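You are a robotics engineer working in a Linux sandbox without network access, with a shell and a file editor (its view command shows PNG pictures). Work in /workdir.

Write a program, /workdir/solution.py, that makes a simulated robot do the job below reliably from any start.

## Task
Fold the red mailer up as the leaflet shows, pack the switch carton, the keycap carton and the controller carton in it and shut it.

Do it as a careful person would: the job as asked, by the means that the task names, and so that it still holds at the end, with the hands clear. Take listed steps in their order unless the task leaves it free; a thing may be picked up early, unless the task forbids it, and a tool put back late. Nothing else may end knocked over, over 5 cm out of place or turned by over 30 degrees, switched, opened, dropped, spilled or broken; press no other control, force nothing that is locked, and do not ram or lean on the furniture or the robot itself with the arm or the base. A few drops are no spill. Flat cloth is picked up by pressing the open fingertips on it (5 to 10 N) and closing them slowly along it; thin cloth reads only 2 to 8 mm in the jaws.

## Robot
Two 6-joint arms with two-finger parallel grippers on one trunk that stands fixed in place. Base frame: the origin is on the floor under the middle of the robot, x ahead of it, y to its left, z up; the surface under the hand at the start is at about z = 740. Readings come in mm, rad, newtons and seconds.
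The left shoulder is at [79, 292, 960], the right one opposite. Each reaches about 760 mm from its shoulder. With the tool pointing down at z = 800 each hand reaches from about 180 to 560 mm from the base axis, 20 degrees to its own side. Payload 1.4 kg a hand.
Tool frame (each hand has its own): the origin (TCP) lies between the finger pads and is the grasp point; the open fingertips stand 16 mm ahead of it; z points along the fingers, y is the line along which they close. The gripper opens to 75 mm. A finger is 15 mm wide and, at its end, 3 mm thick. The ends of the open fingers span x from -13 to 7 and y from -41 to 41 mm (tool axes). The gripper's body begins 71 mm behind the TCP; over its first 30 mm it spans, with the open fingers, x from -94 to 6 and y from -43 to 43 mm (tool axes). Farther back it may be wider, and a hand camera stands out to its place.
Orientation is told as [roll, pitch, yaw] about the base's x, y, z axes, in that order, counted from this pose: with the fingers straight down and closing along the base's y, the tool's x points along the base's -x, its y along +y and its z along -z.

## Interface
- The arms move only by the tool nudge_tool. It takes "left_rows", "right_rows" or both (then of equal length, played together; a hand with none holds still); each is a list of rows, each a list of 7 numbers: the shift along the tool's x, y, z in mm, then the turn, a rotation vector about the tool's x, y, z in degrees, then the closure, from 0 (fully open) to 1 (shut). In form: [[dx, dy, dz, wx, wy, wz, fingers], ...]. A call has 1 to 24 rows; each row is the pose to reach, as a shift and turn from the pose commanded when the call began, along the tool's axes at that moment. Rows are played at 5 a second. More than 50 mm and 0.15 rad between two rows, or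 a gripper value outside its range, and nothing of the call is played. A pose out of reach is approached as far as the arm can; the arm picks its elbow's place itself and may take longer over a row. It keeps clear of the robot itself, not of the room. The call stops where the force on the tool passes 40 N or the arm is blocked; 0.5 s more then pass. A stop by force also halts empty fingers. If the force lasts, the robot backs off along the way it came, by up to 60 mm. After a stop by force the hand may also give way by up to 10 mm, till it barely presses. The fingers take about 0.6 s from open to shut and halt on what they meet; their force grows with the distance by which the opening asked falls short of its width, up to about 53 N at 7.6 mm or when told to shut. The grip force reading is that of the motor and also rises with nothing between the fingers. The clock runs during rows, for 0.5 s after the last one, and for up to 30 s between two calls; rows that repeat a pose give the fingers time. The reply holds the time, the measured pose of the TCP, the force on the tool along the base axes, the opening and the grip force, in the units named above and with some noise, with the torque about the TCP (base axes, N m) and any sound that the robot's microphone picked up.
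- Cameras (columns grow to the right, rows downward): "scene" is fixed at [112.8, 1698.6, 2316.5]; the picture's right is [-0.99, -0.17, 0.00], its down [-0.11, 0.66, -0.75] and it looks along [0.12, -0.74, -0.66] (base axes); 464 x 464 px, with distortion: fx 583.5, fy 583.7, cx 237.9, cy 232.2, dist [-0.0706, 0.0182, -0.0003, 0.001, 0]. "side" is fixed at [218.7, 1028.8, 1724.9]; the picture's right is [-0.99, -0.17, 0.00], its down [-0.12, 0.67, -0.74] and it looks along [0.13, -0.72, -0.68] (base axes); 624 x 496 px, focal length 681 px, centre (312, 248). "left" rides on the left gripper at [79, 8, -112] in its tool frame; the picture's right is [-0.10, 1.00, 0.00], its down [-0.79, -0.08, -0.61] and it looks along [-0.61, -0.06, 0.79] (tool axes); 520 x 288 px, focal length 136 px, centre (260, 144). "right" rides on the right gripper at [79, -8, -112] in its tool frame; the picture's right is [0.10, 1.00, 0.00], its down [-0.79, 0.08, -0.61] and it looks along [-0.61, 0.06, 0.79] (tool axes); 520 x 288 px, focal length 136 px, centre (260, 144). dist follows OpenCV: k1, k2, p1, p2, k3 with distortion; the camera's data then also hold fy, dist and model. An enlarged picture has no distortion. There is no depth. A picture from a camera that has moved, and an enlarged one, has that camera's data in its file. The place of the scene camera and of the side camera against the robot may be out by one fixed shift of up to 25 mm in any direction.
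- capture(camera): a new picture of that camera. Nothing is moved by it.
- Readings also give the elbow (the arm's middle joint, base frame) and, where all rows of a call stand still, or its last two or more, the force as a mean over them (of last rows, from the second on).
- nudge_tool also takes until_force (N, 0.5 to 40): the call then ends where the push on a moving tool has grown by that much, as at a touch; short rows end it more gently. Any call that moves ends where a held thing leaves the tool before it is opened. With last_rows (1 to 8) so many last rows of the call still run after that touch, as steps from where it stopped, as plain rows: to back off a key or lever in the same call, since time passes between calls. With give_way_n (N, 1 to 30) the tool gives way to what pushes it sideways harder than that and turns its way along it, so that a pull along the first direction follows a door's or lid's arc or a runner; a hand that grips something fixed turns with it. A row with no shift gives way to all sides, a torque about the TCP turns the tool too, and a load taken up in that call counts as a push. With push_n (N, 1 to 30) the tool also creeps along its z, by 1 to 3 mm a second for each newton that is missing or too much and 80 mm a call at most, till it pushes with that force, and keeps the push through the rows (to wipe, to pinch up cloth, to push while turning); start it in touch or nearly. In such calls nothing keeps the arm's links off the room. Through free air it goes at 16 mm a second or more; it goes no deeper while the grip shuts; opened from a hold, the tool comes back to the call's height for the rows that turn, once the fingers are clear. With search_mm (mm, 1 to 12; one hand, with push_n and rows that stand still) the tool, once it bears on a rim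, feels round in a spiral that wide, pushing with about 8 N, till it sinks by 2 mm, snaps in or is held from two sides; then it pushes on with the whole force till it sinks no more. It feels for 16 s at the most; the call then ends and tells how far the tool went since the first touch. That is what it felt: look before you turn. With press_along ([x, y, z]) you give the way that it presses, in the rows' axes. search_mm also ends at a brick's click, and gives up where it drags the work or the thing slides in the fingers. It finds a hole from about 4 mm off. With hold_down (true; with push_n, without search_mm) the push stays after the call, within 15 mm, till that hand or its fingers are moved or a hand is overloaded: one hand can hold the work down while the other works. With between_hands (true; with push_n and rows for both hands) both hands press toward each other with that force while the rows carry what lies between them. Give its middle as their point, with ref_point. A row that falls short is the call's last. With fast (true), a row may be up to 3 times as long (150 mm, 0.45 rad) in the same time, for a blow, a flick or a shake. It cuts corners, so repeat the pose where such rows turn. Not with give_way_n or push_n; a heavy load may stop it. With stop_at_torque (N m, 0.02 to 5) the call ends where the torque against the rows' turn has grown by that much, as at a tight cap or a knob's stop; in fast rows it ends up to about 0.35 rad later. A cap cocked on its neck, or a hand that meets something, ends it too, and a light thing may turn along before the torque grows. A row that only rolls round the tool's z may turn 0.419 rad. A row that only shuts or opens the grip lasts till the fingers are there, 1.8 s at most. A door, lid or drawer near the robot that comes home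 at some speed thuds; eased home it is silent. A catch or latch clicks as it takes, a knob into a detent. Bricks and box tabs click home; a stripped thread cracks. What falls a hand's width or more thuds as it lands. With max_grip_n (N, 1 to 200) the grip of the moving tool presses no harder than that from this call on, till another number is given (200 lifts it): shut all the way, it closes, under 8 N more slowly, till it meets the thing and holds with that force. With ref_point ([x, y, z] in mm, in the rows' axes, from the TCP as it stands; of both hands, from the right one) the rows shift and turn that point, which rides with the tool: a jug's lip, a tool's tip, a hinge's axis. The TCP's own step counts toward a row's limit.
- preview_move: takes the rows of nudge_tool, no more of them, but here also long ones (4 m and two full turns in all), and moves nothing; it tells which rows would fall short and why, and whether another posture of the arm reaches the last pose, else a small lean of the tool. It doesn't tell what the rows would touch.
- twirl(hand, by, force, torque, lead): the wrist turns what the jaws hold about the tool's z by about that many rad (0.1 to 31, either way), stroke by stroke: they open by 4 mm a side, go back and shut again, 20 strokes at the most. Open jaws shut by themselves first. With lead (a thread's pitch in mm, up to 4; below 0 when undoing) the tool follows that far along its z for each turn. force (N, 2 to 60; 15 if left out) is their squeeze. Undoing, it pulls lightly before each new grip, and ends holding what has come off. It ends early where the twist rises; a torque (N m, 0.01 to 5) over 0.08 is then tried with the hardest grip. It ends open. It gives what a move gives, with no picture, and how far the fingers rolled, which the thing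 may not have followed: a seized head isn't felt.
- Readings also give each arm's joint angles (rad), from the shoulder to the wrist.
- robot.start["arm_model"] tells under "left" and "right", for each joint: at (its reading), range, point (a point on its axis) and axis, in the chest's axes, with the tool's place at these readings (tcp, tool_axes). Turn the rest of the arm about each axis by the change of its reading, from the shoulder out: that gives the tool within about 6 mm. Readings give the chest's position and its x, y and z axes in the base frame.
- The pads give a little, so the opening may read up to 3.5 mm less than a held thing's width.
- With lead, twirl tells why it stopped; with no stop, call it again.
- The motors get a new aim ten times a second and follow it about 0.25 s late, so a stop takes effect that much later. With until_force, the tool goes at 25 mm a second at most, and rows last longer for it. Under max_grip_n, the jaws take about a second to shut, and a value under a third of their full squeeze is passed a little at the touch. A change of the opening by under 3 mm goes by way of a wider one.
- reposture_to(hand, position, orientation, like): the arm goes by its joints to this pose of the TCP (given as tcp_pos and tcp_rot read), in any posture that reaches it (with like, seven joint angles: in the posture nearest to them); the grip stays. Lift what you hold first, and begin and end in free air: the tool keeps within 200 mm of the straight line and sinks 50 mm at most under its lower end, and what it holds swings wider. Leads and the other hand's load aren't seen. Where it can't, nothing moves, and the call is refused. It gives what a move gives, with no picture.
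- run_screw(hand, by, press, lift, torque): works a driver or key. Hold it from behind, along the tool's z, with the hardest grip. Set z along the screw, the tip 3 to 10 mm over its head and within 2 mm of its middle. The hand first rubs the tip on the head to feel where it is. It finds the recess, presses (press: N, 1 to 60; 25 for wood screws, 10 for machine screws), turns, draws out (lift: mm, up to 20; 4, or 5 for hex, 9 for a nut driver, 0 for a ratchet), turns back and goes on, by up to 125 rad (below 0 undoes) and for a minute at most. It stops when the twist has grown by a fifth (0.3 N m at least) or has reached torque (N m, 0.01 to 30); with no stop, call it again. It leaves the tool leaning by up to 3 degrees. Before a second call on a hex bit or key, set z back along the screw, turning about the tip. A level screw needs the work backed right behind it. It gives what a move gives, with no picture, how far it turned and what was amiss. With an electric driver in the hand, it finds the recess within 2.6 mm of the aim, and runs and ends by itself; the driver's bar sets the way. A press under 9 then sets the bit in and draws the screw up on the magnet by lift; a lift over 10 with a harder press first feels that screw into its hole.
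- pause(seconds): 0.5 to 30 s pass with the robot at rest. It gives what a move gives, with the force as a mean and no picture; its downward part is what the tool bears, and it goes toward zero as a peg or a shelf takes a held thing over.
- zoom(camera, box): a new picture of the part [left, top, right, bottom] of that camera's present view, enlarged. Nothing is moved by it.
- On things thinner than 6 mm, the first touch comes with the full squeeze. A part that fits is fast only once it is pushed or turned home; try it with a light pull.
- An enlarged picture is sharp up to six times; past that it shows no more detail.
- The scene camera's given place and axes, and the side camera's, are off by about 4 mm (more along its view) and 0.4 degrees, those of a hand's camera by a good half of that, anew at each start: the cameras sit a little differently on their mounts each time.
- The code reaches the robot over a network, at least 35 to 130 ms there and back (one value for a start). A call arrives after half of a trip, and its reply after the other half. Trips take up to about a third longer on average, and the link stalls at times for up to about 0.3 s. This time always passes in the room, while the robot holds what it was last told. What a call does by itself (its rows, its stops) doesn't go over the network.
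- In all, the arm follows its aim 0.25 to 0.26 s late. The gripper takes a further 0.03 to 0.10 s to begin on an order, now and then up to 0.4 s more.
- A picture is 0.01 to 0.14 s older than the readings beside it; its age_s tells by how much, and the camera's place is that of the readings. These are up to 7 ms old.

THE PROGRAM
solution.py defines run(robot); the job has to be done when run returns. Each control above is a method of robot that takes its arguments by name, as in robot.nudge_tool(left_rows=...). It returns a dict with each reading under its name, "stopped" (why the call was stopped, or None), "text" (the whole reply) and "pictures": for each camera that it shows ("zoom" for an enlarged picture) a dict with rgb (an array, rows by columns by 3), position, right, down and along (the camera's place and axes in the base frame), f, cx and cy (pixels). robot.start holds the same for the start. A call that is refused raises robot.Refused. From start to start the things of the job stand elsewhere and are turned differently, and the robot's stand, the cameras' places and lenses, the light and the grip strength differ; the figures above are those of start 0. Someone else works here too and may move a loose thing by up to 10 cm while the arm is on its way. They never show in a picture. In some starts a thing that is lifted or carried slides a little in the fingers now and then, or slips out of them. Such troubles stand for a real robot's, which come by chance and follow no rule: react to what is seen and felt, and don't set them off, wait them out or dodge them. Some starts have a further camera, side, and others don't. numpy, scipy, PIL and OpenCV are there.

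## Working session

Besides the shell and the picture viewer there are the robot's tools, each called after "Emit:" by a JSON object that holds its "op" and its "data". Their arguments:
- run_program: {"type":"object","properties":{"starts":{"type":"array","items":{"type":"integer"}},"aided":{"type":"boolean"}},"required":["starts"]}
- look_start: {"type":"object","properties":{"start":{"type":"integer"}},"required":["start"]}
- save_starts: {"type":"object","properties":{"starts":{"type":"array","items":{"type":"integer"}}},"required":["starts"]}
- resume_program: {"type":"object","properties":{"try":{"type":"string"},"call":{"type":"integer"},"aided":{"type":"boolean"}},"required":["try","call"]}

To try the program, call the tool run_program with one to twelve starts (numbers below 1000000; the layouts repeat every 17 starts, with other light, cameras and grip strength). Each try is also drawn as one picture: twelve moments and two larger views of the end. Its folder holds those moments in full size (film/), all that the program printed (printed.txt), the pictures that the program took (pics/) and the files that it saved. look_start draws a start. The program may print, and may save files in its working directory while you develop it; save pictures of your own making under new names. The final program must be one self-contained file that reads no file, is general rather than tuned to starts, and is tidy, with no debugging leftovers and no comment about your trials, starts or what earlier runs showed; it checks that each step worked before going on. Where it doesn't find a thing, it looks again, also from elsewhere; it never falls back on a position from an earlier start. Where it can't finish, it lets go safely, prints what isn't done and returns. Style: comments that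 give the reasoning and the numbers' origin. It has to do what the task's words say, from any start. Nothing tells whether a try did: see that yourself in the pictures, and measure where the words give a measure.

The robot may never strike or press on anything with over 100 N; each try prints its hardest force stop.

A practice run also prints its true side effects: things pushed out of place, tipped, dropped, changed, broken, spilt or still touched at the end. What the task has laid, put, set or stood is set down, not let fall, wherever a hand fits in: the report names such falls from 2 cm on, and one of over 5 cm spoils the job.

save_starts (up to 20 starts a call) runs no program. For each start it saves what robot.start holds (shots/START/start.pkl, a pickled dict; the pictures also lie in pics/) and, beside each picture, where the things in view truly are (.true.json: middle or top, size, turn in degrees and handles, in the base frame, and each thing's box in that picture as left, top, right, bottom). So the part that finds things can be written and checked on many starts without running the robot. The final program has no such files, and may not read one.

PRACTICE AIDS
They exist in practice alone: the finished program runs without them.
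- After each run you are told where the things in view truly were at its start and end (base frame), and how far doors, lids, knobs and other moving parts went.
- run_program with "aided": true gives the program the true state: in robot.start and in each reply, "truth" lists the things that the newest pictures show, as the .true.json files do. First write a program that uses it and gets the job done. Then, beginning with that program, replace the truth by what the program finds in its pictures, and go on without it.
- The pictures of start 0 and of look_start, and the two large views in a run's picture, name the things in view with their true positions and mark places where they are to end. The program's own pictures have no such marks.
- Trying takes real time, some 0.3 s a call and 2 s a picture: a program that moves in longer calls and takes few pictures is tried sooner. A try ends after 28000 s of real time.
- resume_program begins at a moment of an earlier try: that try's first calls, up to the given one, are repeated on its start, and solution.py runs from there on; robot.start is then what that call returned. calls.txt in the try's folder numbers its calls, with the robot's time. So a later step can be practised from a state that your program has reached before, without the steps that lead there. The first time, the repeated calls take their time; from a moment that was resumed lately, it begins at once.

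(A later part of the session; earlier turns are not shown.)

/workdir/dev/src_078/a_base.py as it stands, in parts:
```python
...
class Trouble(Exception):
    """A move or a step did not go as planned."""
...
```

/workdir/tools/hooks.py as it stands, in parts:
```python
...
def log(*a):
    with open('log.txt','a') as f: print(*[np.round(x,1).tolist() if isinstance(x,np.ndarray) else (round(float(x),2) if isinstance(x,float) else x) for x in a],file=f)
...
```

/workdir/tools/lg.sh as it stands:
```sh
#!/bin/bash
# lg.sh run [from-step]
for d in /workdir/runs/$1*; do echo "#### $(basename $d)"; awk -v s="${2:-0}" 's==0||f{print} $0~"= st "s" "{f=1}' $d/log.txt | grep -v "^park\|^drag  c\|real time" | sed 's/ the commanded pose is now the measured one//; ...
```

Emit:
{"op": "run_program", "data": {"starts": [0,1,2,7,9,15], "aided": true}}

```text
start 0: the program ran to its end; ended at 852 s after 477 calls; force stops 0; side effects: none; picture: runs/080_start0/film.png
truly, at the start (base frame, mm): red mailer middle [309.0, 72.0, 741.0], turned -105.0 degrees; switch carton middle [330.0, 392.0, 749.0], turned 172.0 degrees; red mailer inside top [313.0, 71.0, 743.0], turned -105.0 degrees; keycap carton middle [537.0, -183.0, 748.0], turned -163.0 degrees; controller carton middle [434.0, -224.0, 748.0], turned -14.0 degrees; red mailer left outer wall middle [340.0, 190.0, 741.0], turned to -0.0 degrees (shut 90.0, open 0.0); red mailer left back ear middle [414.0, 160.0, 741.0], turned to 0.0 degrees (shut 90.0, open 0.0); red mailer left wall top middle [349.0, 222.0, 741.0], turned to -0.0 degrees (shut 90.0, open 0.0); red mailer left inner wall middle [357.0, 252.0, 741.0], turned to -0.0 degrees (shut 90.0, open 0.0); red mailer left front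 ear middle [261.0, 201.0, 741.0], turned to -0.0 degrees (shut 90.0, open 0.0); red mailer back wall middle [387.0, 51.0, 741.0], turned to -0.0 degrees (shut 90.0, open 0.0); red mailer left lid wing middle [490.0, 131.0, 741.0], turned to 0.0 degrees (shut 90.0, open 0.0); red mailer right wall top middle [270.0, -78.0, 741.0], turned to -0.0 degrees (shut 90.0, open 0.0); red mailer right outer wall middle [278.0, -47.0, 741.0], turned to -0.0 degrees (shut 90.0, open 0.0); red mailer right inner wall middle [262.0, -108.0, 741.0], turned to -0.0 degrees (shut 90.0, open 0.0); red mailer front wall middle [232.0, 92.0, 741.0], turned to 0.0 degrees (shut 90.0, open 0.0)
truly, at the end (base frame, mm): red mailer middle [604.0, 1.0, 741.0], turned -92.0 degrees; switch carton middle [600.0, 48.0, 752.0], turned 175.0 degrees; red mailer inside top [608.0, 1.0, 743.0], turned -92.0 degrees; keycap carton middle [602.0, -40.0, 751.0], turned -180.0 degrees; controller carton middle [599.0, 11.0, 751.0], turned -4.0 degrees; red mailer right front ear middle [569.0, -88.0, 771.0], turned to 89.4 degrees (shut 90.0, open 0.0); red mailer left front ear middle [575.0, 92.0, 771.0], turned to 89.4 degrees (shut 90.0, open 0.0); red mailer right wall top middle [601.0, -89.0, 799.0], turned to 94.3 degrees (shut 90.0, open 0.0); red mailer left wall top middle [606.0, 92.0, 799.0], turned to 94.3 degrees (shut 90.0, open 0.0); red mailer right lid wing middle [635.0, -94.0, 847.0], turned to 52.4 degrees (shut 90.0, open 0.0); red mailer right outer wall middle [601.0, -92.0, 771.0], turned to 89.5 degrees (shut 90.0, open 0.0); red mailer left lid wing middle [642.0, 97.0, 847.0], turned to 45.3 degrees (shut 90.0, open 0.0); red mailer left outer wall middle [606.0, 95.0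, 771.0], turned to 89.5 degrees (shut 90.0, open 0.0); red mailer right inner wall middle [601.0, -85.0, 771.0], turned to 85.0 degrees (shut 90.0, open 0.0); red mailer left inner wall middle [606.0, 88.0, 771.0], turned to 85.0 degrees (shut 90.0, open 0.0); red mailer right back ear middle [633.0, -90.0, 771.0], turned to 89.4 degrees (shut 90.0, open 0.0)
truly, parts that move: red mailer left outer wall turns from 90 (shut) to 0 (open) degrees: -0 at the start, -0.1 to 90.5 on the way, 89.5 at the end; red mailer left back ear turns from 90 (shut) to 0 (open) degrees: 0 at the start, -6.7 to 141.5 on the way, 89.4 at the end; red mailer left wall top turns from 90 (shut) to 0 (open) degrees: -0 at the start, -0.2 to 95.8 on the way, 94.3 at the end; red mailer left inner wall turns from 90 (shut) to 0 (open) degrees: -0 at the start, -0.1 to 111.2 on the way, 85 at the end; red mailer left front ear turns from 90 (shut) to 0 (open) degrees: -0 at the start, -11.2 to 142.4 on the way, 89.4 at the end; red mailer back wall turns from 90 (shut) to 0 (open) degrees: -0 at the start, -0 to 91.3 on the way, 91.3 at the end; red mailer left lid wing turns from 90 (shut) to 0 (open) degrees: 0 at the start, -1.8 to 91.2 on the way, 45.3 at the end; red mailer right wall top turns from 90 (shut) to 0 (open) degrees: -0 at the start, -0.2 to 95.9 on the way, 94.3 at the end
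While trying to pack the keycap carton: the keycap carton caught on something
While trying to pack the keycap carton: the keycap carton caught on something
While trying to shut the lid: stopped in row 9 (left hand): the held thing left the tool; the commanded pose is now the measured one
While trying to bring the mailer to its place: a pose is out of reach
While trying to bring the mailer to its place: a pose is out of reach
While trying to bring the mailer to its place: a pose is out of reach
While trying to bring the mailer to its place: a pose is out of reach
While trying to bring the mailer to its place: a pose is out of reach
While trying to bring the mailer to its place: a pose is out of reach
While trying to bring the mailer to its place: a pose is out of reach
While trying to bring the mailer to its place: a pose is out of reach
While trying to bring the mailer to its place: a pose is out of reach
Stopped: could not bring the mailer to its place. Not done: shut the lid

start 1: the program ran to its end; ended at 667 s after 330 calls; force stops 2, the hardest at 40 N; side effects: none; picture: runs/080_start1/film.png
truly, at the start (base frame, mm): red mailer middle [280.0, -50.0, 741.0], turned -65.0 degrees; switch carton middle [542.0, 194.0, 749.0], turned 102.0 degrees; red mailer inside top [284.0, -48.0, 743.0], turned -65.0 degrees; keycap carton middle [513.0, -329.0, 748.0], turned -41.0 degrees; controller carton middle [401.0, -313.0, 748.0], turned -67.0 degrees; red mailer left outer wall middle [228.0, 61.0, 741.0], turned to -0.0 degrees (shut 90.0, open 0.0); red mailer left back ear middle [303.0, 85.0, 741.0], turned to 0.0 degrees (shut 90.0, open 0.0); red mailer back wall middle [353.0, -15.0, 741.0], turned to -0.0 degrees (shut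 90.0, open 0.0); red mailer left wall top middle [214.0, 90.0, 741.0], turned to -0.0 degrees (shut 90.0, open 0.0); red mailer left front ear middle [161.0, 17.0, 741.0], turned to -0.0 degrees (shut 90.0, open 0.0); red mailer front wall middle [208.0, -85.0, 741.0], turned to 0.0 degrees (shut 90.0, open 0.0); red mailer left inner wall middle [200.0, 118.0, 741.0], turned to -0.0 degrees (shut 90.0, open 0.0); red mailer right inner wall middle [361.0, -218.0, 741.0], turned to -0.0 degrees (shut 90.0, open 0.0); red mailer right wall top middle [347.0, -190.0, 741.0], turned to -0.0 degrees (shut 90.0, open 0.0); red mailer left lid wing middle [380.0, 112.0, 741.0], turned to 0.0 degrees (shut 90.0, open 0.0); red mailer right outer wall middle [333.0, -161.0, 741.0], turned to -0.0 degrees (shut 90.0, open 0.0)
truly, at the end (base frame, mm): red mailer middle [411.0, -3.0, 741.0], turned -93.0 degrees; switch carton middle [468.0, 372.0, 749.0], turned 0.0 degrees; red mailer inside top [415.0, -3.0, 743.0], turned -93.0 degrees; keycap carton middle [470.0, -426.0, 748.0], turned 0.0 degrees; controller carton middle [356.0, -376.0, 748.0], turned 0.0 degrees; red mailer right wall top middle [404.0, -133.0, 791.0], turned to 21.9 degrees (shut 90.0, open 0.0); red mailer right inner wall middle [406.0, -110.0, 810.0], turned to 72.0 degrees (shut 90.0, open 0.0); red mailer right lid wing middle [473.0, -109.0, 849.0], turned to 9.5 degrees (shut 90.0, open 0.0); red mailer left inner wall middle [421.0, 183.0, 742.0], turned to 0.1 degrees (shut 90.0, open 0.0); red mailer left lid wing middle [487.0, 96.0, 848.0], turned to 0.1 degrees (shut 90.0, open 0.0); red mailer left wall top middle [420.0, 152.0, 742.0], turned to 0.1 degrees (shut 90.0, open 0.0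); red mailer right outer wall middle [405.0, -114.0, 764.0], turned to 51.9 degrees (shut 90.0, open 0.0); red mailer left front ear middle [384.0, 93.0, 771.0], turned to 77.7 degrees (shut 90.0, open 0.0); red mailer right front ear middle [374.0, -91.0, 771.0], turned to 89.5 degrees (shut 90.0, open 0.0); red mailer right back ear middle [441.0, -98.0, 773.0], turned to 81.5 degrees (shut 90.0, open 0.0); red mailer left outer wall middle [418.0, 119.0, 742.0], turned to 0.2 degrees (shut 90.0, open 0.0)
truly, parts that move: red mailer left outer wall turns from 90 (shut) to 0 (open) degrees: -0 at the start, -0.1 to 6.4 on the way, 0.2 at the end; red mailer left back ear turns from 90 (shut) to 0 (open) degrees: 0 at the start, -6.7 to 109.3 on the way, 55.6 at the end; red mailer back wall turns from 90 (shut) to 0 (open) degrees: -0 at the start, -0 to 81.1 on the way, 81 at the end; red mailer left wall top turns from 90 (shut) to 0 (open) degrees: -0 at the start, -0.2 to 1.2 on the way, 0.1 at the end; red mailer left front ear turns from 90 (shut) to 0 (open) degrees: -0 at the start, -11 to 135.7 on the way, 77.7 at the end; red mailer front wall turns from 90 (shut) to 0 (open) degrees: 0 at the start, 0 to 140.1 on the way, 88.7 at the end; red mailer left inner wall turns from 90 (shut) to 0 (open) degrees: -0 at the start, -0 to 0.5 on the way, 0.1 at the end; red mailer right inner wall turns from 90 (shut) to 0 (open) degrees: -0 at the start, -0 to 124.8 on the way, 72 at the end
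While trying to lift the front wall: stopped in row 11 (right hand): the held thing left the tool; the commanded pose is now the measured one
While trying to roll the right side wall: stopped in row 3 (right hand): the force on the tool passed its limit at 40 N (the readings are from after the stop); the commanded pose is now the measured one
While trying to roll the right side wall: stopped in row 2 (right hand): the force on the tool passed its limit at 40 N (the readings are from after the stop); the commanded pose is now the measured one
Stopped: could not roll the right side wall. Not done: roll the right side wall; roll the left side wall; pack the switch carton; pack the controller carton; pack the keycap carton; fold the tuck; shut the lid

start 2: the program ran to its end; ended at 112 s after 90 calls; force stops 0; side effects: none; picture: runs/080_start2/film.png
truly, at the start (base frame, mm): red mailer middle [439.0, 47.0, 741.0], turned -107.0 degrees; switch carton middle [582.0, 276.0, 749.0], turned 173.0 degrees; red mailer inside top [443.0, 46.0, 743.0], turned -107.0 degrees; keycap carton middle [680.0, -217.0, 748.0], turned -28.0 degrees; controller carton middle [452.0, -271.0, 748.0], turned 31.0 degrees; red mailer front wall middle [362.0, 71.0, 741.0], turned to 0.0 degrees (shut 90.0, open 0.0); red mailer right inner wall middle [383.0, -131.0, 741.0], turned to -0.0 degrees (shut 90.0, open 0.0); red mailer right front ear middle [330.0, -37.0, 741.0], turned to -0.0 degrees (shut 90.0, open 0.0); red mailer right wall top middle [393.0, -101.0, 741.0], turned to -0.0 degrees (shut 90.0, open 0.0); red mailer right outer wall middle [402.0, -70.0, 741.0], turned to -0.0 degrees (shut 90.0, open 0.0); red mailer left front ear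 middle [397.0, 178.0, 741.0], turned to -0.0 degrees (shut 90.0, open 0.0); red mailer left outer wall middle [475.0, 164.0, 741.0], turned to -0.0 degrees (shut 90.0, open 0.0); red mailer right back ear middle [481.0, -84.0, 741.0], turned to 0.0 degrees (shut 90.0, open 0.0); red mailer left wall top middle [485.0, 195.0, 741.0], turned to -0.0 degrees (shut 90.0, open 0.0); red mailer back wall middle [516.0, 23.0, 741.0], turned to -0.0 degrees (shut 90.0, open 0.0); red mailer left inner wall middle [494.0, 225.0, 741.0], turned to -0.0 degrees (shut 90.0, open 0.0)
truly, at the end (base frame, mm): red mailer middle [439.0, 47.0, 741.0], turned -107.0 degrees; switch carton middle [481.0, 364.0, 749.0], turned 179.0 degrees; red mailer inside top [443.0, 46.0, 743.0], turned -107.0 degrees; keycap carton middle [680.0, -217.0, 748.0], turned -28.0 degrees; controller carton middle [452.0, -271.0, 748.0], turned 31.0 degrees; red mailer right inner wall middle [383.0, -131.0, 741.0], turned to -0.0 degrees (shut 90.0, open 0.0); red mailer right wall top middle [393.0, -101.0, 741.0], turned to -0.0 degrees (shut 90.0, open 0.0); red mailer left inner wall middle [494.0, 225.0, 741.0], turned to -0.0 degrees (shut 90.0, open 0.0); red mailer left front ear middle [397.0, 178.0, 741.0], turned to -0.0 degrees (shut 90.0, open 0.0); red mailer left wall top middle [485.0, 195.0, 741.0], turned to -0.0 degrees (shut 90.0, open 0.0); red mailer right outer wall middle [402.0, -70.0, 741.0], turned to -0.0 degrees (shut 90.0, open 0.0); red mailer left outer wall middle [475.0, 164.0, 741.0], turned to -0.0 degrees (shut 90.0, open 0.0); red mailer right back ear middle [481.0, -84.0, 741.0], turned to 0.0 degrees (shut 90.0, open 0.0); red mailer right front ear middle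 [330.0, -37.0, 741.0], turned to -0.0 degrees (shut 90.0, open 0.0); red mailer right lid wing middle [561.0, -99.0, 741.0], turned to 0.0 degrees (shut 90.0, open 0.0); red mailer left back ear middle [548.0, 131.0, 741.0], turned to 0.0 degrees (shut 90.0, open 0.0)
truly, parts that move: red mailer front wall turns from 90 (shut) to 0 (open) degrees: 0 at the start, 0 to 0 on the way, 0 at the end; red mailer right inner wall turns from 90 (shut) to 0 (open) degrees: -0 at the start, -0 to -0 on the way, -0 at the end; red mailer right front ear turns from 90 (shut) to 0 (open) degrees: -0 at the start, -0 to -0 on the way, -0 at the end; red mailer right wall top turns from 90 (shut) to 0 (open) degrees: -0 at the start, -0 to -0 on the way, -0 at the end; red mailer right outer wall turns from 90 (shut) to 0 (open) degrees: -0 at the start, -0 to -0 on the way, -0 at the end; red mailer left front ear turns from 90 (shut) to 0 (open) degrees: -0 at the start, -0 to -0 on the way, -0 at the end; red mailer left outer wall turns from 90 (shut) to 0 (open) degrees: -0 at the start, -0 to -0 on the way, -0 at the end; red mailer right back ear turns from 90 (shut) to 0 (open) degrees: 0 at the start, 0 to 0 on the way, 0 at the end
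While trying to put the keycap carton aside: the keycap carton lies out of reach
While trying to put the keycap carton aside: the keycap carton lies out of reach
While trying to put the keycap carton aside: the keycap carton lies out of reach
While trying to put the keycap carton aside: the keycap carton lies out of reach
Stopped: could not put the keycap carton aside. Not done: put the keycap carton aside; put the controller carton aside; lift the back wall; lift the front wall; raise the front wall; raise the back wall; fold the right ears in; fold the left ears in; roll the right side wall; roll the left side wall; pack the switch carton; pack the controller carton; pack the keycap carton; fold the tuck; shut the lid

start 7: the program ran to its end; ended at 770 s after 422 calls; force stops 0; side effects: none; picture: runs/080_start7/film.png
truly, at the start (base frame, mm): red mailer middle [390.0, -100.0, 741.0], turned 30.0 degrees; switch carton middle [564.0, 121.0, 749.0], turned -76.0 degrees; red mailer inside top [388.0, -97.0, 743.0], turned 30.0 degrees; keycap carton middle [475.0, -419.0, 748.0], turned -166.0 degrees; controller carton middle [343.0, -302.0, 748.0], turned -64.0 degrees; red mailer left front ear middle [331.0, -224.0, 741.0], turned to -0.0 degrees (shut 90.0, open 0.0); red mailer left inner wall middle [228.0, -192.0, 741.0], turned to -0.0 degrees (shut 90.0, open 0.0); red mailer left wall top middle [255.0, -177.0, 741.0], turned to -0.0 degrees (shut 90.0, open 0.0); red mailer left outer wall middle [283.0, -161.0, 741.0], turned to -0.0 degrees (shut 90.0, open 0.0); red mailer front wall middle [429.0, -170.0, 741.0], turned to 0.0 degrees (shut 90.0, open 0.0); red mailer left back ear middle [253.0, -87.0, 741.0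], turned to 0.0 degrees (shut 90.0, open 0.0); red mailer tuck flap middle [274.0, 104.0, 741.0], turned to -0.0 degrees (shut 90.0, open 0.0); red mailer right lid wing middle [401.0, 90.0, 741.0], turned to 0.0 degrees (shut 90.0, open 0.0); red mailer back wall middle [350.0, -30.0, 741.0], turned to -0.0 degrees (shut 90.0, open 0.0); red mailer right front ear middle [527.0, -114.0, 741.0], turned to -0.0 degrees (shut 90.0, open 0.0); red mailer left lid wing middle [221.0, -12.0, 741.0], turned to 0.0 degrees (shut 90.0, open 0.0)
truly, at the end (base frame, mm): red mailer middle [429.0, -2.0, 741.0], turned -85.0 degrees; switch carton middle [426.0, 43.0, 752.0], turned 3.0 degrees; red mailer inside top [433.0, -1.0, 743.0], turned -85.0 degrees; keycap carton middle [551.0, -390.0, 748.0], turned -165.0 degrees; controller carton middle [422.0, -1.0, 751.0], turned 8.0 degrees; red mailer left lid wing middle [485.0, 107.0, 849.0], turned to -1.5 degrees (shut 90.0, open 0.0); red mailer left wall top middle [421.0, 88.0, 800.0], turned to 80.5 degrees (shut 90.0, open 0.0); red mailer right lid wing middle [503.0, -99.0, 849.0], turned to 2.2 degrees (shut 90.0, open 0.0); red mailer right wall top middle [437.0, -92.0, 800.0], turned to 84.2 degrees (shut 90.0, open 0.0); red mailer right front ear middle [407.0, -94.0, 770.0], turned to 89.4 degrees (shut 90.0, open 0.0); red mailer left outer wall middle [420.0, 91.0, 771.0], turned to 89.6 degrees (shut 90.0, open 0.0); red mailer right outer wall middle [437.0, -95.0, 771.0], turned to 89.5 degrees (shut 90.0, open 0.0); red mailer left inner wall middle [421.0, 84.0, 772.0], turned to 98.7 degrees (shut 90.0, open 0.0); red mailer left front ear middle [391.0, 85.0, 770.0], turned to 89.4 degrees (shut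 90.0, open 0.0); red mailer left back ear middle [453.0, 91.0, 772.0], turned to 89.4 degrees (shut 90.0, open 0.0); red mailer right inner wall middle [437.0, -88.0, 772.0], turned to 95.0 degrees (shut 90.0, open 0.0)
truly, parts that move: red mailer left front ear turns from 90 (shut) to 0 (open) degrees: -0 at the start, -11.8 to 148.4 on the way, 89.4 at the end; red mailer left inner wall turns from 90 (shut) to 0 (open) degrees: -0 at the start, -0 to 110.6 on the way, 98.7 at the end; red mailer left wall top turns from 90 (shut) to 0 (open) degrees: -0 at the start, -0.2 to 95.5 on the way, 80.5 at the end; red mailer left outer wall turns from 90 (shut) to 0 (open) degrees: -0 at the start, -0.1 to 90.4 on the way, 89.6 at the end; red mailer front wall turns from 90 (shut) to 0 (open) degrees: 0 at the start, 0 to 140.5 on the way, 88.3 at the end; red mailer left back ear turns from 90 (shut) to 0 (open) degrees: 0 at the start, -6.7 to 141.1 on the way, 89.4 at the end; red mailer tuck flap turns from 90 (shut) to 0 (open) degrees: -0 at the start, -1.3 to -0 on the way, -0.9 at the end; red mailer right lid wing turns from 90 (shut) to 0 (open) degrees: 0 at the start, 0 to 16.5 on the way, 2.2 at the end
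While looking round: a carton is not to be seen
While trying to pack the keycap carton: the keycap carton caught on something
While trying to pack the keycap carton: the keycap carton caught on something
While trying to pack the keycap carton: the keycap carton caught on something
While trying to pack the keycap carton: the keycap carton caught on something
Stopped: could not pack the keycap carton. Not done: pack the keycap carton; fold the tuck; shut the lid

start 9: the program ran to its end; ended at 654 s after 349 calls; force stops 1, the hardest at 40 N; side effects: none; picture: runs/080_start9/film.png
truly, at the start (base frame, mm): red mailer middle [262.0, 40.0, 741.0], turned -91.0 degrees; switch carton middle [326.0, 309.0, 749.0], turned -44.0 degrees; red mailer inside top [266.0, 40.0, 743.0], turned -91.0 degrees; keycap carton middle [530.0, -195.0, 748.0], turned -87.0 degrees; controller carton middle [358.0, -159.0, 748.0], turned 40.0 degrees; red mailer left back ear middle [343.0, 151.0, 741.0], turned to 0.0 degrees (shut 90.0, open 0.0); red mailer left lid wing middle [424.0, 140.0, 741.0], turned to 0.0 degrees (shut 90.0, open 0.0); red mailer left outer wall middle [264.0, 162.0, 741.0], turned to -0.0 degrees (shut 90.0, open 0.0); red mailer left wall top middle [265.0, 195.0, 741.0], turned to -0.0 degrees (shut 90.0, open 0.0); red mailer left inner wall middle [266.0, 226.0, 741.0], turned to -0.0 degrees (shut 90.0, open 0.0); red mailer back wall middle [343.0, 38.0, 741.0], turned to -0.0 degrees (shut 90.0, open 0.0); red mailer lid middle [421.0, 37.0, 741.0], turned to -0.0 degrees (shut 90.0, open 0.0); red mailer right wall top middle [259.0, -115.0, 741.0], turned to -0.0 degrees (shut 90.0, open 0.0); red mailer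 right outer wall middle [260.0, -82.0, 741.0], turned to -0.0 degrees (shut 90.0, open 0.0); red mailer right inner wall middle [258.0, -146.0, 741.0], turned to -0.0 degrees (shut 90.0, open 0.0); red mailer right front ear middle [181.0, -71.0, 741.0], turned to -0.0 degrees (shut 90.0, open 0.0)
truly, at the end (base frame, mm): red mailer middle [441.0, -4.0, 742.0], turned -87.0 degrees; switch carton middle [485.0, 369.0, 749.0], turned 0.0 degrees; red mailer inside top [445.0, -4.0, 743.0], turned -87.0 degrees; keycap carton middle [481.0, -378.0, 748.0], turned 0.0 degrees; controller carton middle [375.0, -379.0, 748.0], turned 0.0 degrees; red mailer right wall top middle [448.0, -135.0, 790.0], turned to 18.4 degrees (shut 90.0, open 0.0); red mailer right inner wall middle [447.0, -114.0, 811.0], turned to 71.4 degrees (shut 90.0, open 0.0); red mailer left inner wall middle [431.0, 182.0, 742.0], turned to 0.2 degrees (shut 90.0, open 0.0); red mailer left lid wing middle [510.0, 102.0, 847.0], turned to -0.3 degrees (shut 90.0, open 0.0); red mailer left wall top middle [432.0, 150.0, 742.0], turned to -0.2 degrees (shut 90.0, open 0.0); red mailer right lid wing middle [518.0, -103.0, 848.0], turned to 5.4 degrees (shut 90.0, open 0.0); red mailer right outer wall middle [447.0, -116.0, 764.0], turned to 51.6 degrees (shut 90.0, open 0.0); red mailer right front ear middle [414.0, -97.0, 771.0], turned to 87.7 degrees (shut 90.0, open 0.0); red mailer left front ear middle [404.0, 87.0, 771.0], turned to 82.2 degrees (shut 90.0, open 0.0); red mailer left outer wall middle [434.0, 118.0, 742.0], turned to -0.0 degrees (shut 90.0, open 0.0); red mailer left back ear middle [471.0, 90.0, 773.0], turned to 81.7 degrees (shut 90.0, open 0.0)
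truly, parts that move: red mailer left back ear turns from 90 (shut) to 0 (open) degrees: 0 at the start, -7 to 143.5 on the way, 81.7 at the end; red mailer left lid wing turns from 90 (shut) to 0 (open) degrees: 0 at the start, -0.4 to 0 on the way, -0.3 at the end; red mailer left outer wall turns from 90 (shut) to 0 (open) degrees: -0 at the start, -0.1 to 6.8 on the way, -0 at the end; red mailer left wall top turns from 90 (shut) to 0 (open) degrees: -0 at the start, -0.2 to 0.8 on the way, -0.2 at the end; red mailer left inner wall turns from 90 (shut) to 0 (open) degrees: -0 at the start, -0 to 0.5 on the way, 0.2 at the end; red mailer back wall turns from 90 (shut) to 0 (open) degrees: -0 at the start, -0 to 87.5 on the way, 78.2 at the end; red mailer lid turns from 90 (shut) to 0 (open) degrees: -0 at the start, -1.8 to 1.4 on the way, 0.9 at the end; red mailer right wall top turns from 90 (shut) to 0 (open) degrees: -0 at the start, -4.2 to 73.2 on the way, 18.4 at the end
While trying to roll the right side wall: stopped in row 5 (left hand): the force on the tool passed its limit at 40 N (the readings are from after the stop); the commanded pose is now the measured one
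While trying to roll the right side wall: stopped in row 3 (right hand): the arm was blocked; the commanded pose is now the measured one
Stopped: could not bring the mailer to its place. Not done: roll the right side wall; roll the left side wall; pack the switch carton; pack the controller carton; pack the keycap carton; fold the tuck; shut the lid

start 15: the program ran to its end; ended at 646 s after 358 calls; force stops 1, the hardest at 40 N; side effects: none; picture: runs/080_start15/film.png
truly, at the start (base frame, mm): red mailer middle [411.0, 97.0, 741.0], turned -89.0 degrees; switch carton middle [637.0, 331.0, 749.0], turned -59.0 degrees; red mailer inside top [415.0, 97.0, 743.0], turned -89.0 degrees; keycap carton middle [496.0, -133.0, 748.0], turned 67.0 degrees; controller carton middle [586.0, -184.0, 748.0], turned 20.0 degrees; red mailer left outer wall middle [408.0, 219.0, 741.0], turned to -0.0 degrees (shut 90.0, open 0.0); red mailer left front ear middle [329.0, 207.0, 741.0], turned to -0.0 degrees (shut 90.0, open 0.0); red mailer left wall top middle [407.0, 252.0, 741.0], turned to -0.0 degrees (shut 90.0, open 0.0); red mailer right front ear middle [334.0, -18.0, 741.0], turned to -0.0 degrees (shut 90.0, open 0.0); red mailer left inner wall middle [406.0, 283.0, 741.0], turned to -0.0 degrees (shut 90.0, open 0.0); red mailer right inner wall middle [415.0, -90.0, 741.0], turned to -0.0 degrees (shut 90.0, open 0.0); red mailer right wall top middle [415.0, -58.0, 741.0], turned to -0.0 degrees (shut 90.0, open 0.0); red mailer right outer wall middle [414.0, -26.0, 741.0], turned to -0.0 degrees (shut 90.0, open 0.0); red mailer left back ear middle [487.0, 211.0, 741.0], turned to 0.0 degrees (shut 90.0, open 0.0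); red mailer front wall middle [331.0, 95.0, 741.0], turned to 0.0 degrees (shut 90.0, open 0.0); red mailer back wall middle [491.0, 99.0, 741.0], turned to -0.0 degrees (shut 90.0, open 0.0)
truly, at the end (base frame, mm): red mailer middle [445.0, 2.0, 741.0], turned -91.0 degrees; switch carton middle [445.0, 44.0, 752.0], turned -3.0 degrees; red mailer inside top [449.0, 2.0, 743.0], turned -91.0 degrees; keycap carton middle [483.0, -376.0, 748.0], turned 0.0 degrees; controller carton middle [381.0, -345.0, 748.0], turned 0.0 degrees; red mailer right lid wing middle [505.0, -102.0, 849.0], turned to 4.8 degrees (shut 90.0, open 0.0); red mailer left lid wing middle [512.0, 104.0, 849.0], turned to 0.0 degrees (shut 90.0, open 0.0); red mailer left wall top middle [447.0, 93.0, 800.0], turned to 80.6 degrees (shut 90.0, open 0.0); red mailer right wall top middle [443.0, -88.0, 800.0], turned to 81.4 degrees (shut 90.0, open 0.0); red mailer left front ear middle [416.0, 93.0, 771.0], turned to 89.4 degrees (shut 90.0, open 0.0); red mailer left outer wall middle [448.0, 96.0, 771.0], turned to 89.5 degrees (shut 90.0, open 0.0); red mailer right outer wall middle [443.0, -91.0, 771.0], turned to 89.5 degrees (shut 90.0, open 0.0); red mailer right front ear middle [412.0, -87.0, 771.0], turned to 89.4 degrees (shut 90.0, open 0.0); red mailer left inner wall middle [447.0, 89.0, 772.0], turned to 98.6 degrees (shut 90.0, open 0.0); red mailer right inner wall middle [443.0, -84.0, 772.0], turned to 97.8 degrees (shut 90.0, open 0.0); red mailer right back ear middle [475.0, -89.0, 772.0], turned to 89.4 degrees (shut 90.0, open 0.0)
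truly, parts that move: red mailer left outer wall turns from 90 (shut) to 0 (open) degrees: -0 at the start, -0.1 to 90.4 on the way, 89.5 at the end; red mailer left front ear turns from 90 (shut) to 0 (open) degrees: -0 at the start, -12.5 to 149.3 on the way, 89.4 at the end; red mailer left wall top turns from 90 (shut) to 0 (open) degrees: -0 at the start, -0.3 to 87.8 on the way, 80.6 at the end; red mailer right front ear turns from 90 (shut) to 0 (open) degrees: -0 at the start, -12.5 to 153.6 on the way, 89.4 at the end; red mailer left inner wall turns from 90 (shut) to 0 (open) degrees: -0 at the start, -0.5 to 104.4 on the way, 98.6 at the end; red mailer right inner wall turns from 90 (shut) to 0 (open) degrees: -0 at the start, -0 to 111.3 on the way, 97.8 at the end; red mailer right wall top turns from 90 (shut) to 0 (open) degrees: -0 at the start, -0.2 to 87.6 on the way, 81.4 at the end; red mailer right outer wall turns from 90 (shut) to 0 (open) degrees: -0 at the start, -0 to 90.5 on the way, 89.5 at the end
While looking round: a carton is not to be seen
While looking round: a carton is not to be seen
While trying to roll the right side wall: stopped in row 5 (left hand): the force on the tool passed its limit at 40 N (the readings are from after the stop); the commanded pose is now the measured one
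While trying to pack the controller carton: stopped in row 6 (right hand): the held thing left the tool; the commanded pose is now the measured one
Stopped: the controller carton slipped out. Not done: pack the controller carton; pack the keycap carton; fold the tuck; shut the lid
```

```bash
cd /workdir; W=210 tools/lg.sh 080_start0 | sed 's/ @[0-9]* [-0-9]* [-0-9]* err [-0-9. ]*|//' | head -70
```

```text
#### 080_start0

calibrate  c29 t26 err -11 4 1.0
survey  c32 t32 s 316 399 (-14 7 2) k 529 -176 (-8 7 -11) c 571 -182 (137 42 -46)
pick switch c37 t41 p0 w37.6 s 317 398 (-17 5 2) > c43 t48 [0.001]  [st1]
pick keycap c48 t58 p12 w39.1 k 533 -179 (-2 7 1) > c54 t66 [0.001]  [st2]
survey  c60 t78 c 433 -219 (-1 5 3)
pick controller c65 t88 p0 w31.3 c 430 -221 (-5 4 1) > c71 t96 [0.001]  [st3] > c77 t105 [0.002] @286 -11 -90 err -9 4 1.0 | 
lift_back  c89 t146  > c92 t148 [0.001] back=76/78? lid=3/1? [st4] > c98 t157 [0.007] @423 -0 -90 err -11 5 1.0 | back=69/78?
start_front  c107 t184  > c114 t193 [0.004] front=25/27? back=69/70? rw=6/5 [st5] > c120 t202 [0.006] @426 1 -90 err -10 5 1.0 | 
raise_front  c125 t238  > c132 t248 [0.006] front=82/84? back=69/70? [st6]
raise_back  c137 t265  > c144 t274 [0.007] front=83/84? back=80/81? [st7]
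fold_ears right c154 t303  > c161 t312 [0.005] front=78/78? back=68/69? rfe=86/88 rbe=80/81 [st8]
fold_ears left c171 t342  > c178 t351 [0.007] front=78/79? back=70/70? lfe=88/82 lbe=83/81? [st9]
  !! call 196 'heard: click']
roll_side right c198 t403 click > c205 t410 [0.009] front=85/85? back=82/83? ro=87/90 rt=69/78 ri=99/101 [st10]
  !! call 218 'heard: click']
roll_side left c220 t444 click > c227 t451 [0.012] front=85/85? back=83/83? lo=92/90 lt=81/79 li=99/100 rt=69/80 [st11]
pick switch c232 t461 p25 w37.6 s 480 378 (-14 6 1)
pack switch c238 t471  > c241 t473 [0.016] rt=69/80
  in_tray True switch uvz [-37.  -1.  12.] yaw -1 tilt 0 [st12]
pick controller c246 t483 p25 w31.1 c 372 -377 (2 5 1)
pack controller c252 t494  > c255 t496 [0.013] rt=69/80
  in_tray True controller uvz [ 1. -4. 11.] yaw 1 tilt 0 [st13]
pick keycap c260 t505 p25 w39.2 k 480 -374 (-3 5 0)
XX pack keycap call 263 Trouble('the keycap carton caught on something')
put_back  c267 t519 
withdraw  c273 t528  > c276 t532 [0.011] rt=69/80 > c282 t541 [0.019] @420 -5 -88 err -9 5 0.6 | rt=69/86
pick keycap c287 t550 p25 w39.3 k 480 -376 (-2 3 1)
XX pack keycap call 290 Trouble('the keycap carton caught on something')
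put_back  c294 t564 
withdraw  c300 t572  > c303 t576 [0.014] rt=69/86
pick keycap c308 t585 p25 w39.1 k 480 -377 (-3 5 1)
pack keycap c314 t596  > c321 t600 [0.097, 0.06] rt=69/86
  in_tray True keycap uvz [39.  2. 11.] yaw -1 tilt 0 [st14]
fold_tuck  c327 t625  > c330 t630 [0.023] tuck=49/50? rt=69/86 rw=3/4 [st15]
  !! call 347 stopped in row 9 (left hand): the held thing left the tool; ['stopped in row 9 (left hand): the held thing left the tool; the commanded pose is now the measured one']
XX shut_lid  call 347 Trouble('stopped in row 9 (left hand): the held thing left the tool;')
withdraw  c353 t690  > c356 t694 [0.008] lid=11/10? tuck=77/76? lw=47/50 rt=69/94 ri=99/85 rw=27/52 > c366 t707 [0.064, 0.047] @472 -8 -87 err -8 7 -0.1 | lt=81/95 li=99/85 rt=69/95 r
XX drag  call 390 Trouble('a pose is out of reach')
withdraw  c396 t764  > c399 t765 [0.044] lt=81/94 li=99/85 rt=69/94 ri=99/85 rw=27/52
XX drag  call 399 Trouble('a pose is out of reach')
withdraw  c405 t774  > c408 t775 [0.044] lt=81/94 li=99/85 rt=69/94 ri=99/85 rw=27/52
XX drag  call 408 Trouble('a pose is out of reach')
withdraw  c414 t784  > c417 t784 [0.046] back=83/91? lt=81/94 li=99/85 rt=69/94 ri=99/85 rw=27/52
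XX drag  call 417 Trouble('a pose is out of reach')
withdraw  c423 t793  > c426 t794 [0.046] back=83/91? lt=81/94 li=99/85 rt=69/94 ri=99/85 rw=27/52
XX drag  call 426 Trouble('a pose is out of reach')
withdraw  c432 t803  > c435 t804 [0.045] back=83/91? lt=81/94 li=99/85 rt=69/94 ri=99/85 rw=27/52
XX drag  call 435 Trouble('a pose is out of reach')
withdraw  c441 t813  > c444 t814 [0.045] back=84/91? lt=81/94 li=99/85 rt=69/94 ri=99/85 rw=27/52
XX drag  call 444 Trouble('a pose is out of reach')
withdraw  c450 t822  > c453 t823 [0.044] back=83/91? lt=81/94 li=99/85 rt=69/94 ri=99/85 rw=27/52
XX drag  call 453 Trouble('a pose is out of reach')
withdraw  c459 t832  > c462 t833 [0.045] back=83/91? lt=81/94 li=99/85 rt=69/94 ri=99/85 rw=27/52
XX drag  call 462 Trouble('a pose is out of reach')
withdraw  c468 t842  > c471 t843 [0.046] back=84/91? lt=81/94 li=99/85 rt=69/94 ri=99/85 rw=27/52
withdraw  c477 t852 
```

```bash
cd /workdir; cat > tools/lg.sh <<'EOF'
#!/bin/bash
# lg.sh run [from-step]
for d in /workdir/runs/$1*; do echo "#### $(basename $d)"; awk -v s="${2:-0}" 's==0||f{print} $0~"= st "s" "{f=1}' $d/log.txt | grep -v "^park\|^drag  c\|real time\|^withdraw\|^put_back\|!! call [0-9]* stopped" | sed 's/ the commanded pose is now the measured one//; s/None \[//; s/Trouble(//; s/ (the readings are from.*//; s/the force on the tool passed its limit at//; s/ err [-0-9. ]*|//; s/ [lr][ti]=[0-9/?-]*//g; s/ t[0-9]* / /' | awk '/^   = st/{printf " [st%s]",$3; next} /^look/{sub(/^look +/,""); printf " > %s",$0; next} /heard/{printf " <%s %s>",$3,$5; next} {printf "\n%s",$0}' | tr -d "']" | cut -c1-${W:-200}; echo; done
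EOF
tools/lg.sh 080_start1/ 3; tools/lg.sh 080_start9 7; tools/lg.sh 080_start15 7; tools/lg.sh 080_start7 7 | head -22
```

```text
#### calls.txt

#### film

#### film.png

#### log.txt

#### pics

#### printed.txt

#### rec.pkl

#### solution.py

#### st_1.pkl

#### st_2.pkl

#### st_3.pkl

#### st_4.pkl

#### st_5.pkl

#### st_6.pkl

#### st_7.pkl

#### st_8.pkl

#### st_9.pkl

#### 080_start9

fold_ears right c156  > c163 [0.004 @428 1 -91 front=78/79? back=70/70? rfe=88/88 rbe=81/82 [st8
fold_ears left c173  > c180 [0.005 @428 -0 -91 front=80/80? back=70/70? lfe=89/82 lbe=84/83? [st9
XX roll_side right call 187 stopped in row 5 (left hand):  40 N > c200 [0.003 @437 -1 -89 front=85/84? back=80/81? lfe=89/82
roll_side right c221  > c228 [0.005 @440 1 -91 front=84/85? back=78/79? lfe=89/82 ro=56/51 rbe=90/81?
XX roll_side right call 246 stopped in row 3 (right hand): the arm was blocked;) > c259 [0.013 @445 1 -90 front=84/84? back=78/78? lfe=89/82 ro=52/52 rbe=90/81 > c265 [0.009 @438 -0 -87 lfe=89/82 rbe=

#### 080_start15

fold_ears right c237  > c244 [0.01 @430 1 -91 front=77/78? back=71/72? rfe=88/89 rbe=82/82 [st8
fold_ears left c254  > c261 [0.01 @430 1 -91 front=78/79? back=70/70? lfe=90/86 lbe=83/83? [st9
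XX roll_side right call 268 stopped in row 5 (left hand):  40 N > c281 [0.012 @435 3 -91 front=84/84? back=81/81? <300 click>
roll_side right c302 click > c309 [0.017 @437 2 -92 front=85/85? back=82/83? ro=90/90 [st10 <321 click>
roll_side left c323 click > c330 [0.021 @438 3 -92 front=85/85? back=84/83? lo=90/90 [st11
pick switch c335 p25 w37.5 s 477 375 (-3 -3 1)
pack switch c341  > c344 [0.023 @440 2 -91 
  in_tray True switch uvz [-42.  -1.  12. yaw -2 tilt 0 [st12
pick controller c349 p25 w31.3 c 370 -375 (-2 0 0)
XX pack controller call 350 stopped in row 6 (right hand): the held thing left the tool;)
XX put_back  call 352 the controller carton slipped out)

#### 080_start7

fold_ears right c218  > c225 [0.018 @431 2 -91 front=77/78? back=68/69? rfe=85/87 rbe=80/80 [st8
fold_ears left c235  > c242 [0.018 @430 1 -91 front=77/78? back=69/69? lfe=87/86 lbe=81/81? [st9 <259 click>
roll_side right c261 click > c268 [0.031 @437 4 -89 front=88/88? back=85/85? ro=88/90 [st10 <279 click>
roll_side left c281 click > c288 [0.039 @439 6 -88 front=88/88? back=85/85? lo=90/90 [st11
pick switch c293 p25 w37.5 s 477 375 (3 8 1)
pack switch c299  > c302 [0.048 @438 7 -88
  in_tray True switch uvz [-38.  -0.  12. yaw 0 tilt 0 [st12
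pick controller c307 p25 w31.3 c 375 -375 (16 7 1)
pack controller c313  > c316 [0.026 @439 20 -91
  in_tray True controller uvz [ 2. -4. 11. yaw 5 tilt 0 [st13 > c322 [0.048 @425 -1 -90
pick keycap c331 p25 w39.1 k 577 -373 (22 10 1)
XX pack keycap call 334 the keycap carton caught on something) > c347 [0.045 @437 -1 -84
pick keycap c352 p25 w38.9 k 576 -376 (24 10 2)
XX pack keycap call 355 the keycap carton caught on something) > c368 [0.046 @441 2 -83 > c374 [0.031 @419 0 -88
pick keycap c379 p25 w39.6 k 574 -378 (23 11 1)
XX pack keycap call 382 the keycap carton caught on something) > c395 [0.045 @429 3 -84
pick keycap c400 p25 w39.1 k 573 -379 (23 10 1)
XX pack keycap call 403 the keycap carton caught on something) > c416 [0.046 @436 7 -84
awk: fatal: cannot open file `/workdir/runs/080_start1/calls.txt/log.txt' for reading: Not a directory
awk: fatal: cannot open file `/workdir/runs/080_start1/film/log.txt' for reading: No such file or directory
awk: fatal: cannot open file `/workdir/runs/080_start1/film.png/log.txt' for reading: Not a directory
awk: fatal: cannot open file `/workdir/runs/080_start1/log.txt/log.txt' for reading: Not a directory
awk: fatal: cannot open file `/workdir/runs/080_start1/pics/log.txt' for reading: No such file or directory
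awk: fatal: cannot open file `/workdir/runs/080_start1/printed.txt/log.txt' for reading: Not a directory
awk: fatal: cannot open file `/workdir/runs/080_start1/rec.pkl/log.txt' for reading: Not a directory
awk: fatal: cannot open file `/workdir/runs/080_start1/solution.py/log.txt' for reading: Not a directory
awk: fatal: cannot open file `/workdir/runs/080_start1/st_1.pkl/log.txt' for reading: Not a directory
awk: fatal: cannot open file `/workdir/runs/080_start1/st_2.pkl/log.txt' for reading: Not a directory
awk: fatal: cannot open file `/workdir/runs/080_start1/st_3.pkl/log.txt' for reading: Not a directory
awk: fatal: cannot open file `/workdir/runs/080_start1/st_4.pkl/log.txt' for reading: Not a directory
awk: fatal: cannot open file `/workdir/runs/080_start1/st_5.pkl/log.txt' for reading: Not a directory
awk: fatal: cannot open file `/workdir/runs/080_start1/st_6.pkl/log.txt' for reading: Not a directory
awk: fatal: cannot open file `/workdir/runs/080_start1/st_7.pkl/log.txt' for reading: Not a directory
awk: fatal: cannot open file `/workdir/runs/080_start1/st_8.pkl/log.txt' for reading: Not a directory
awk: fatal: cannot open file `/workdir/runs/080_start1/st_9.pkl/log.txt' for reading: Not a directory
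```

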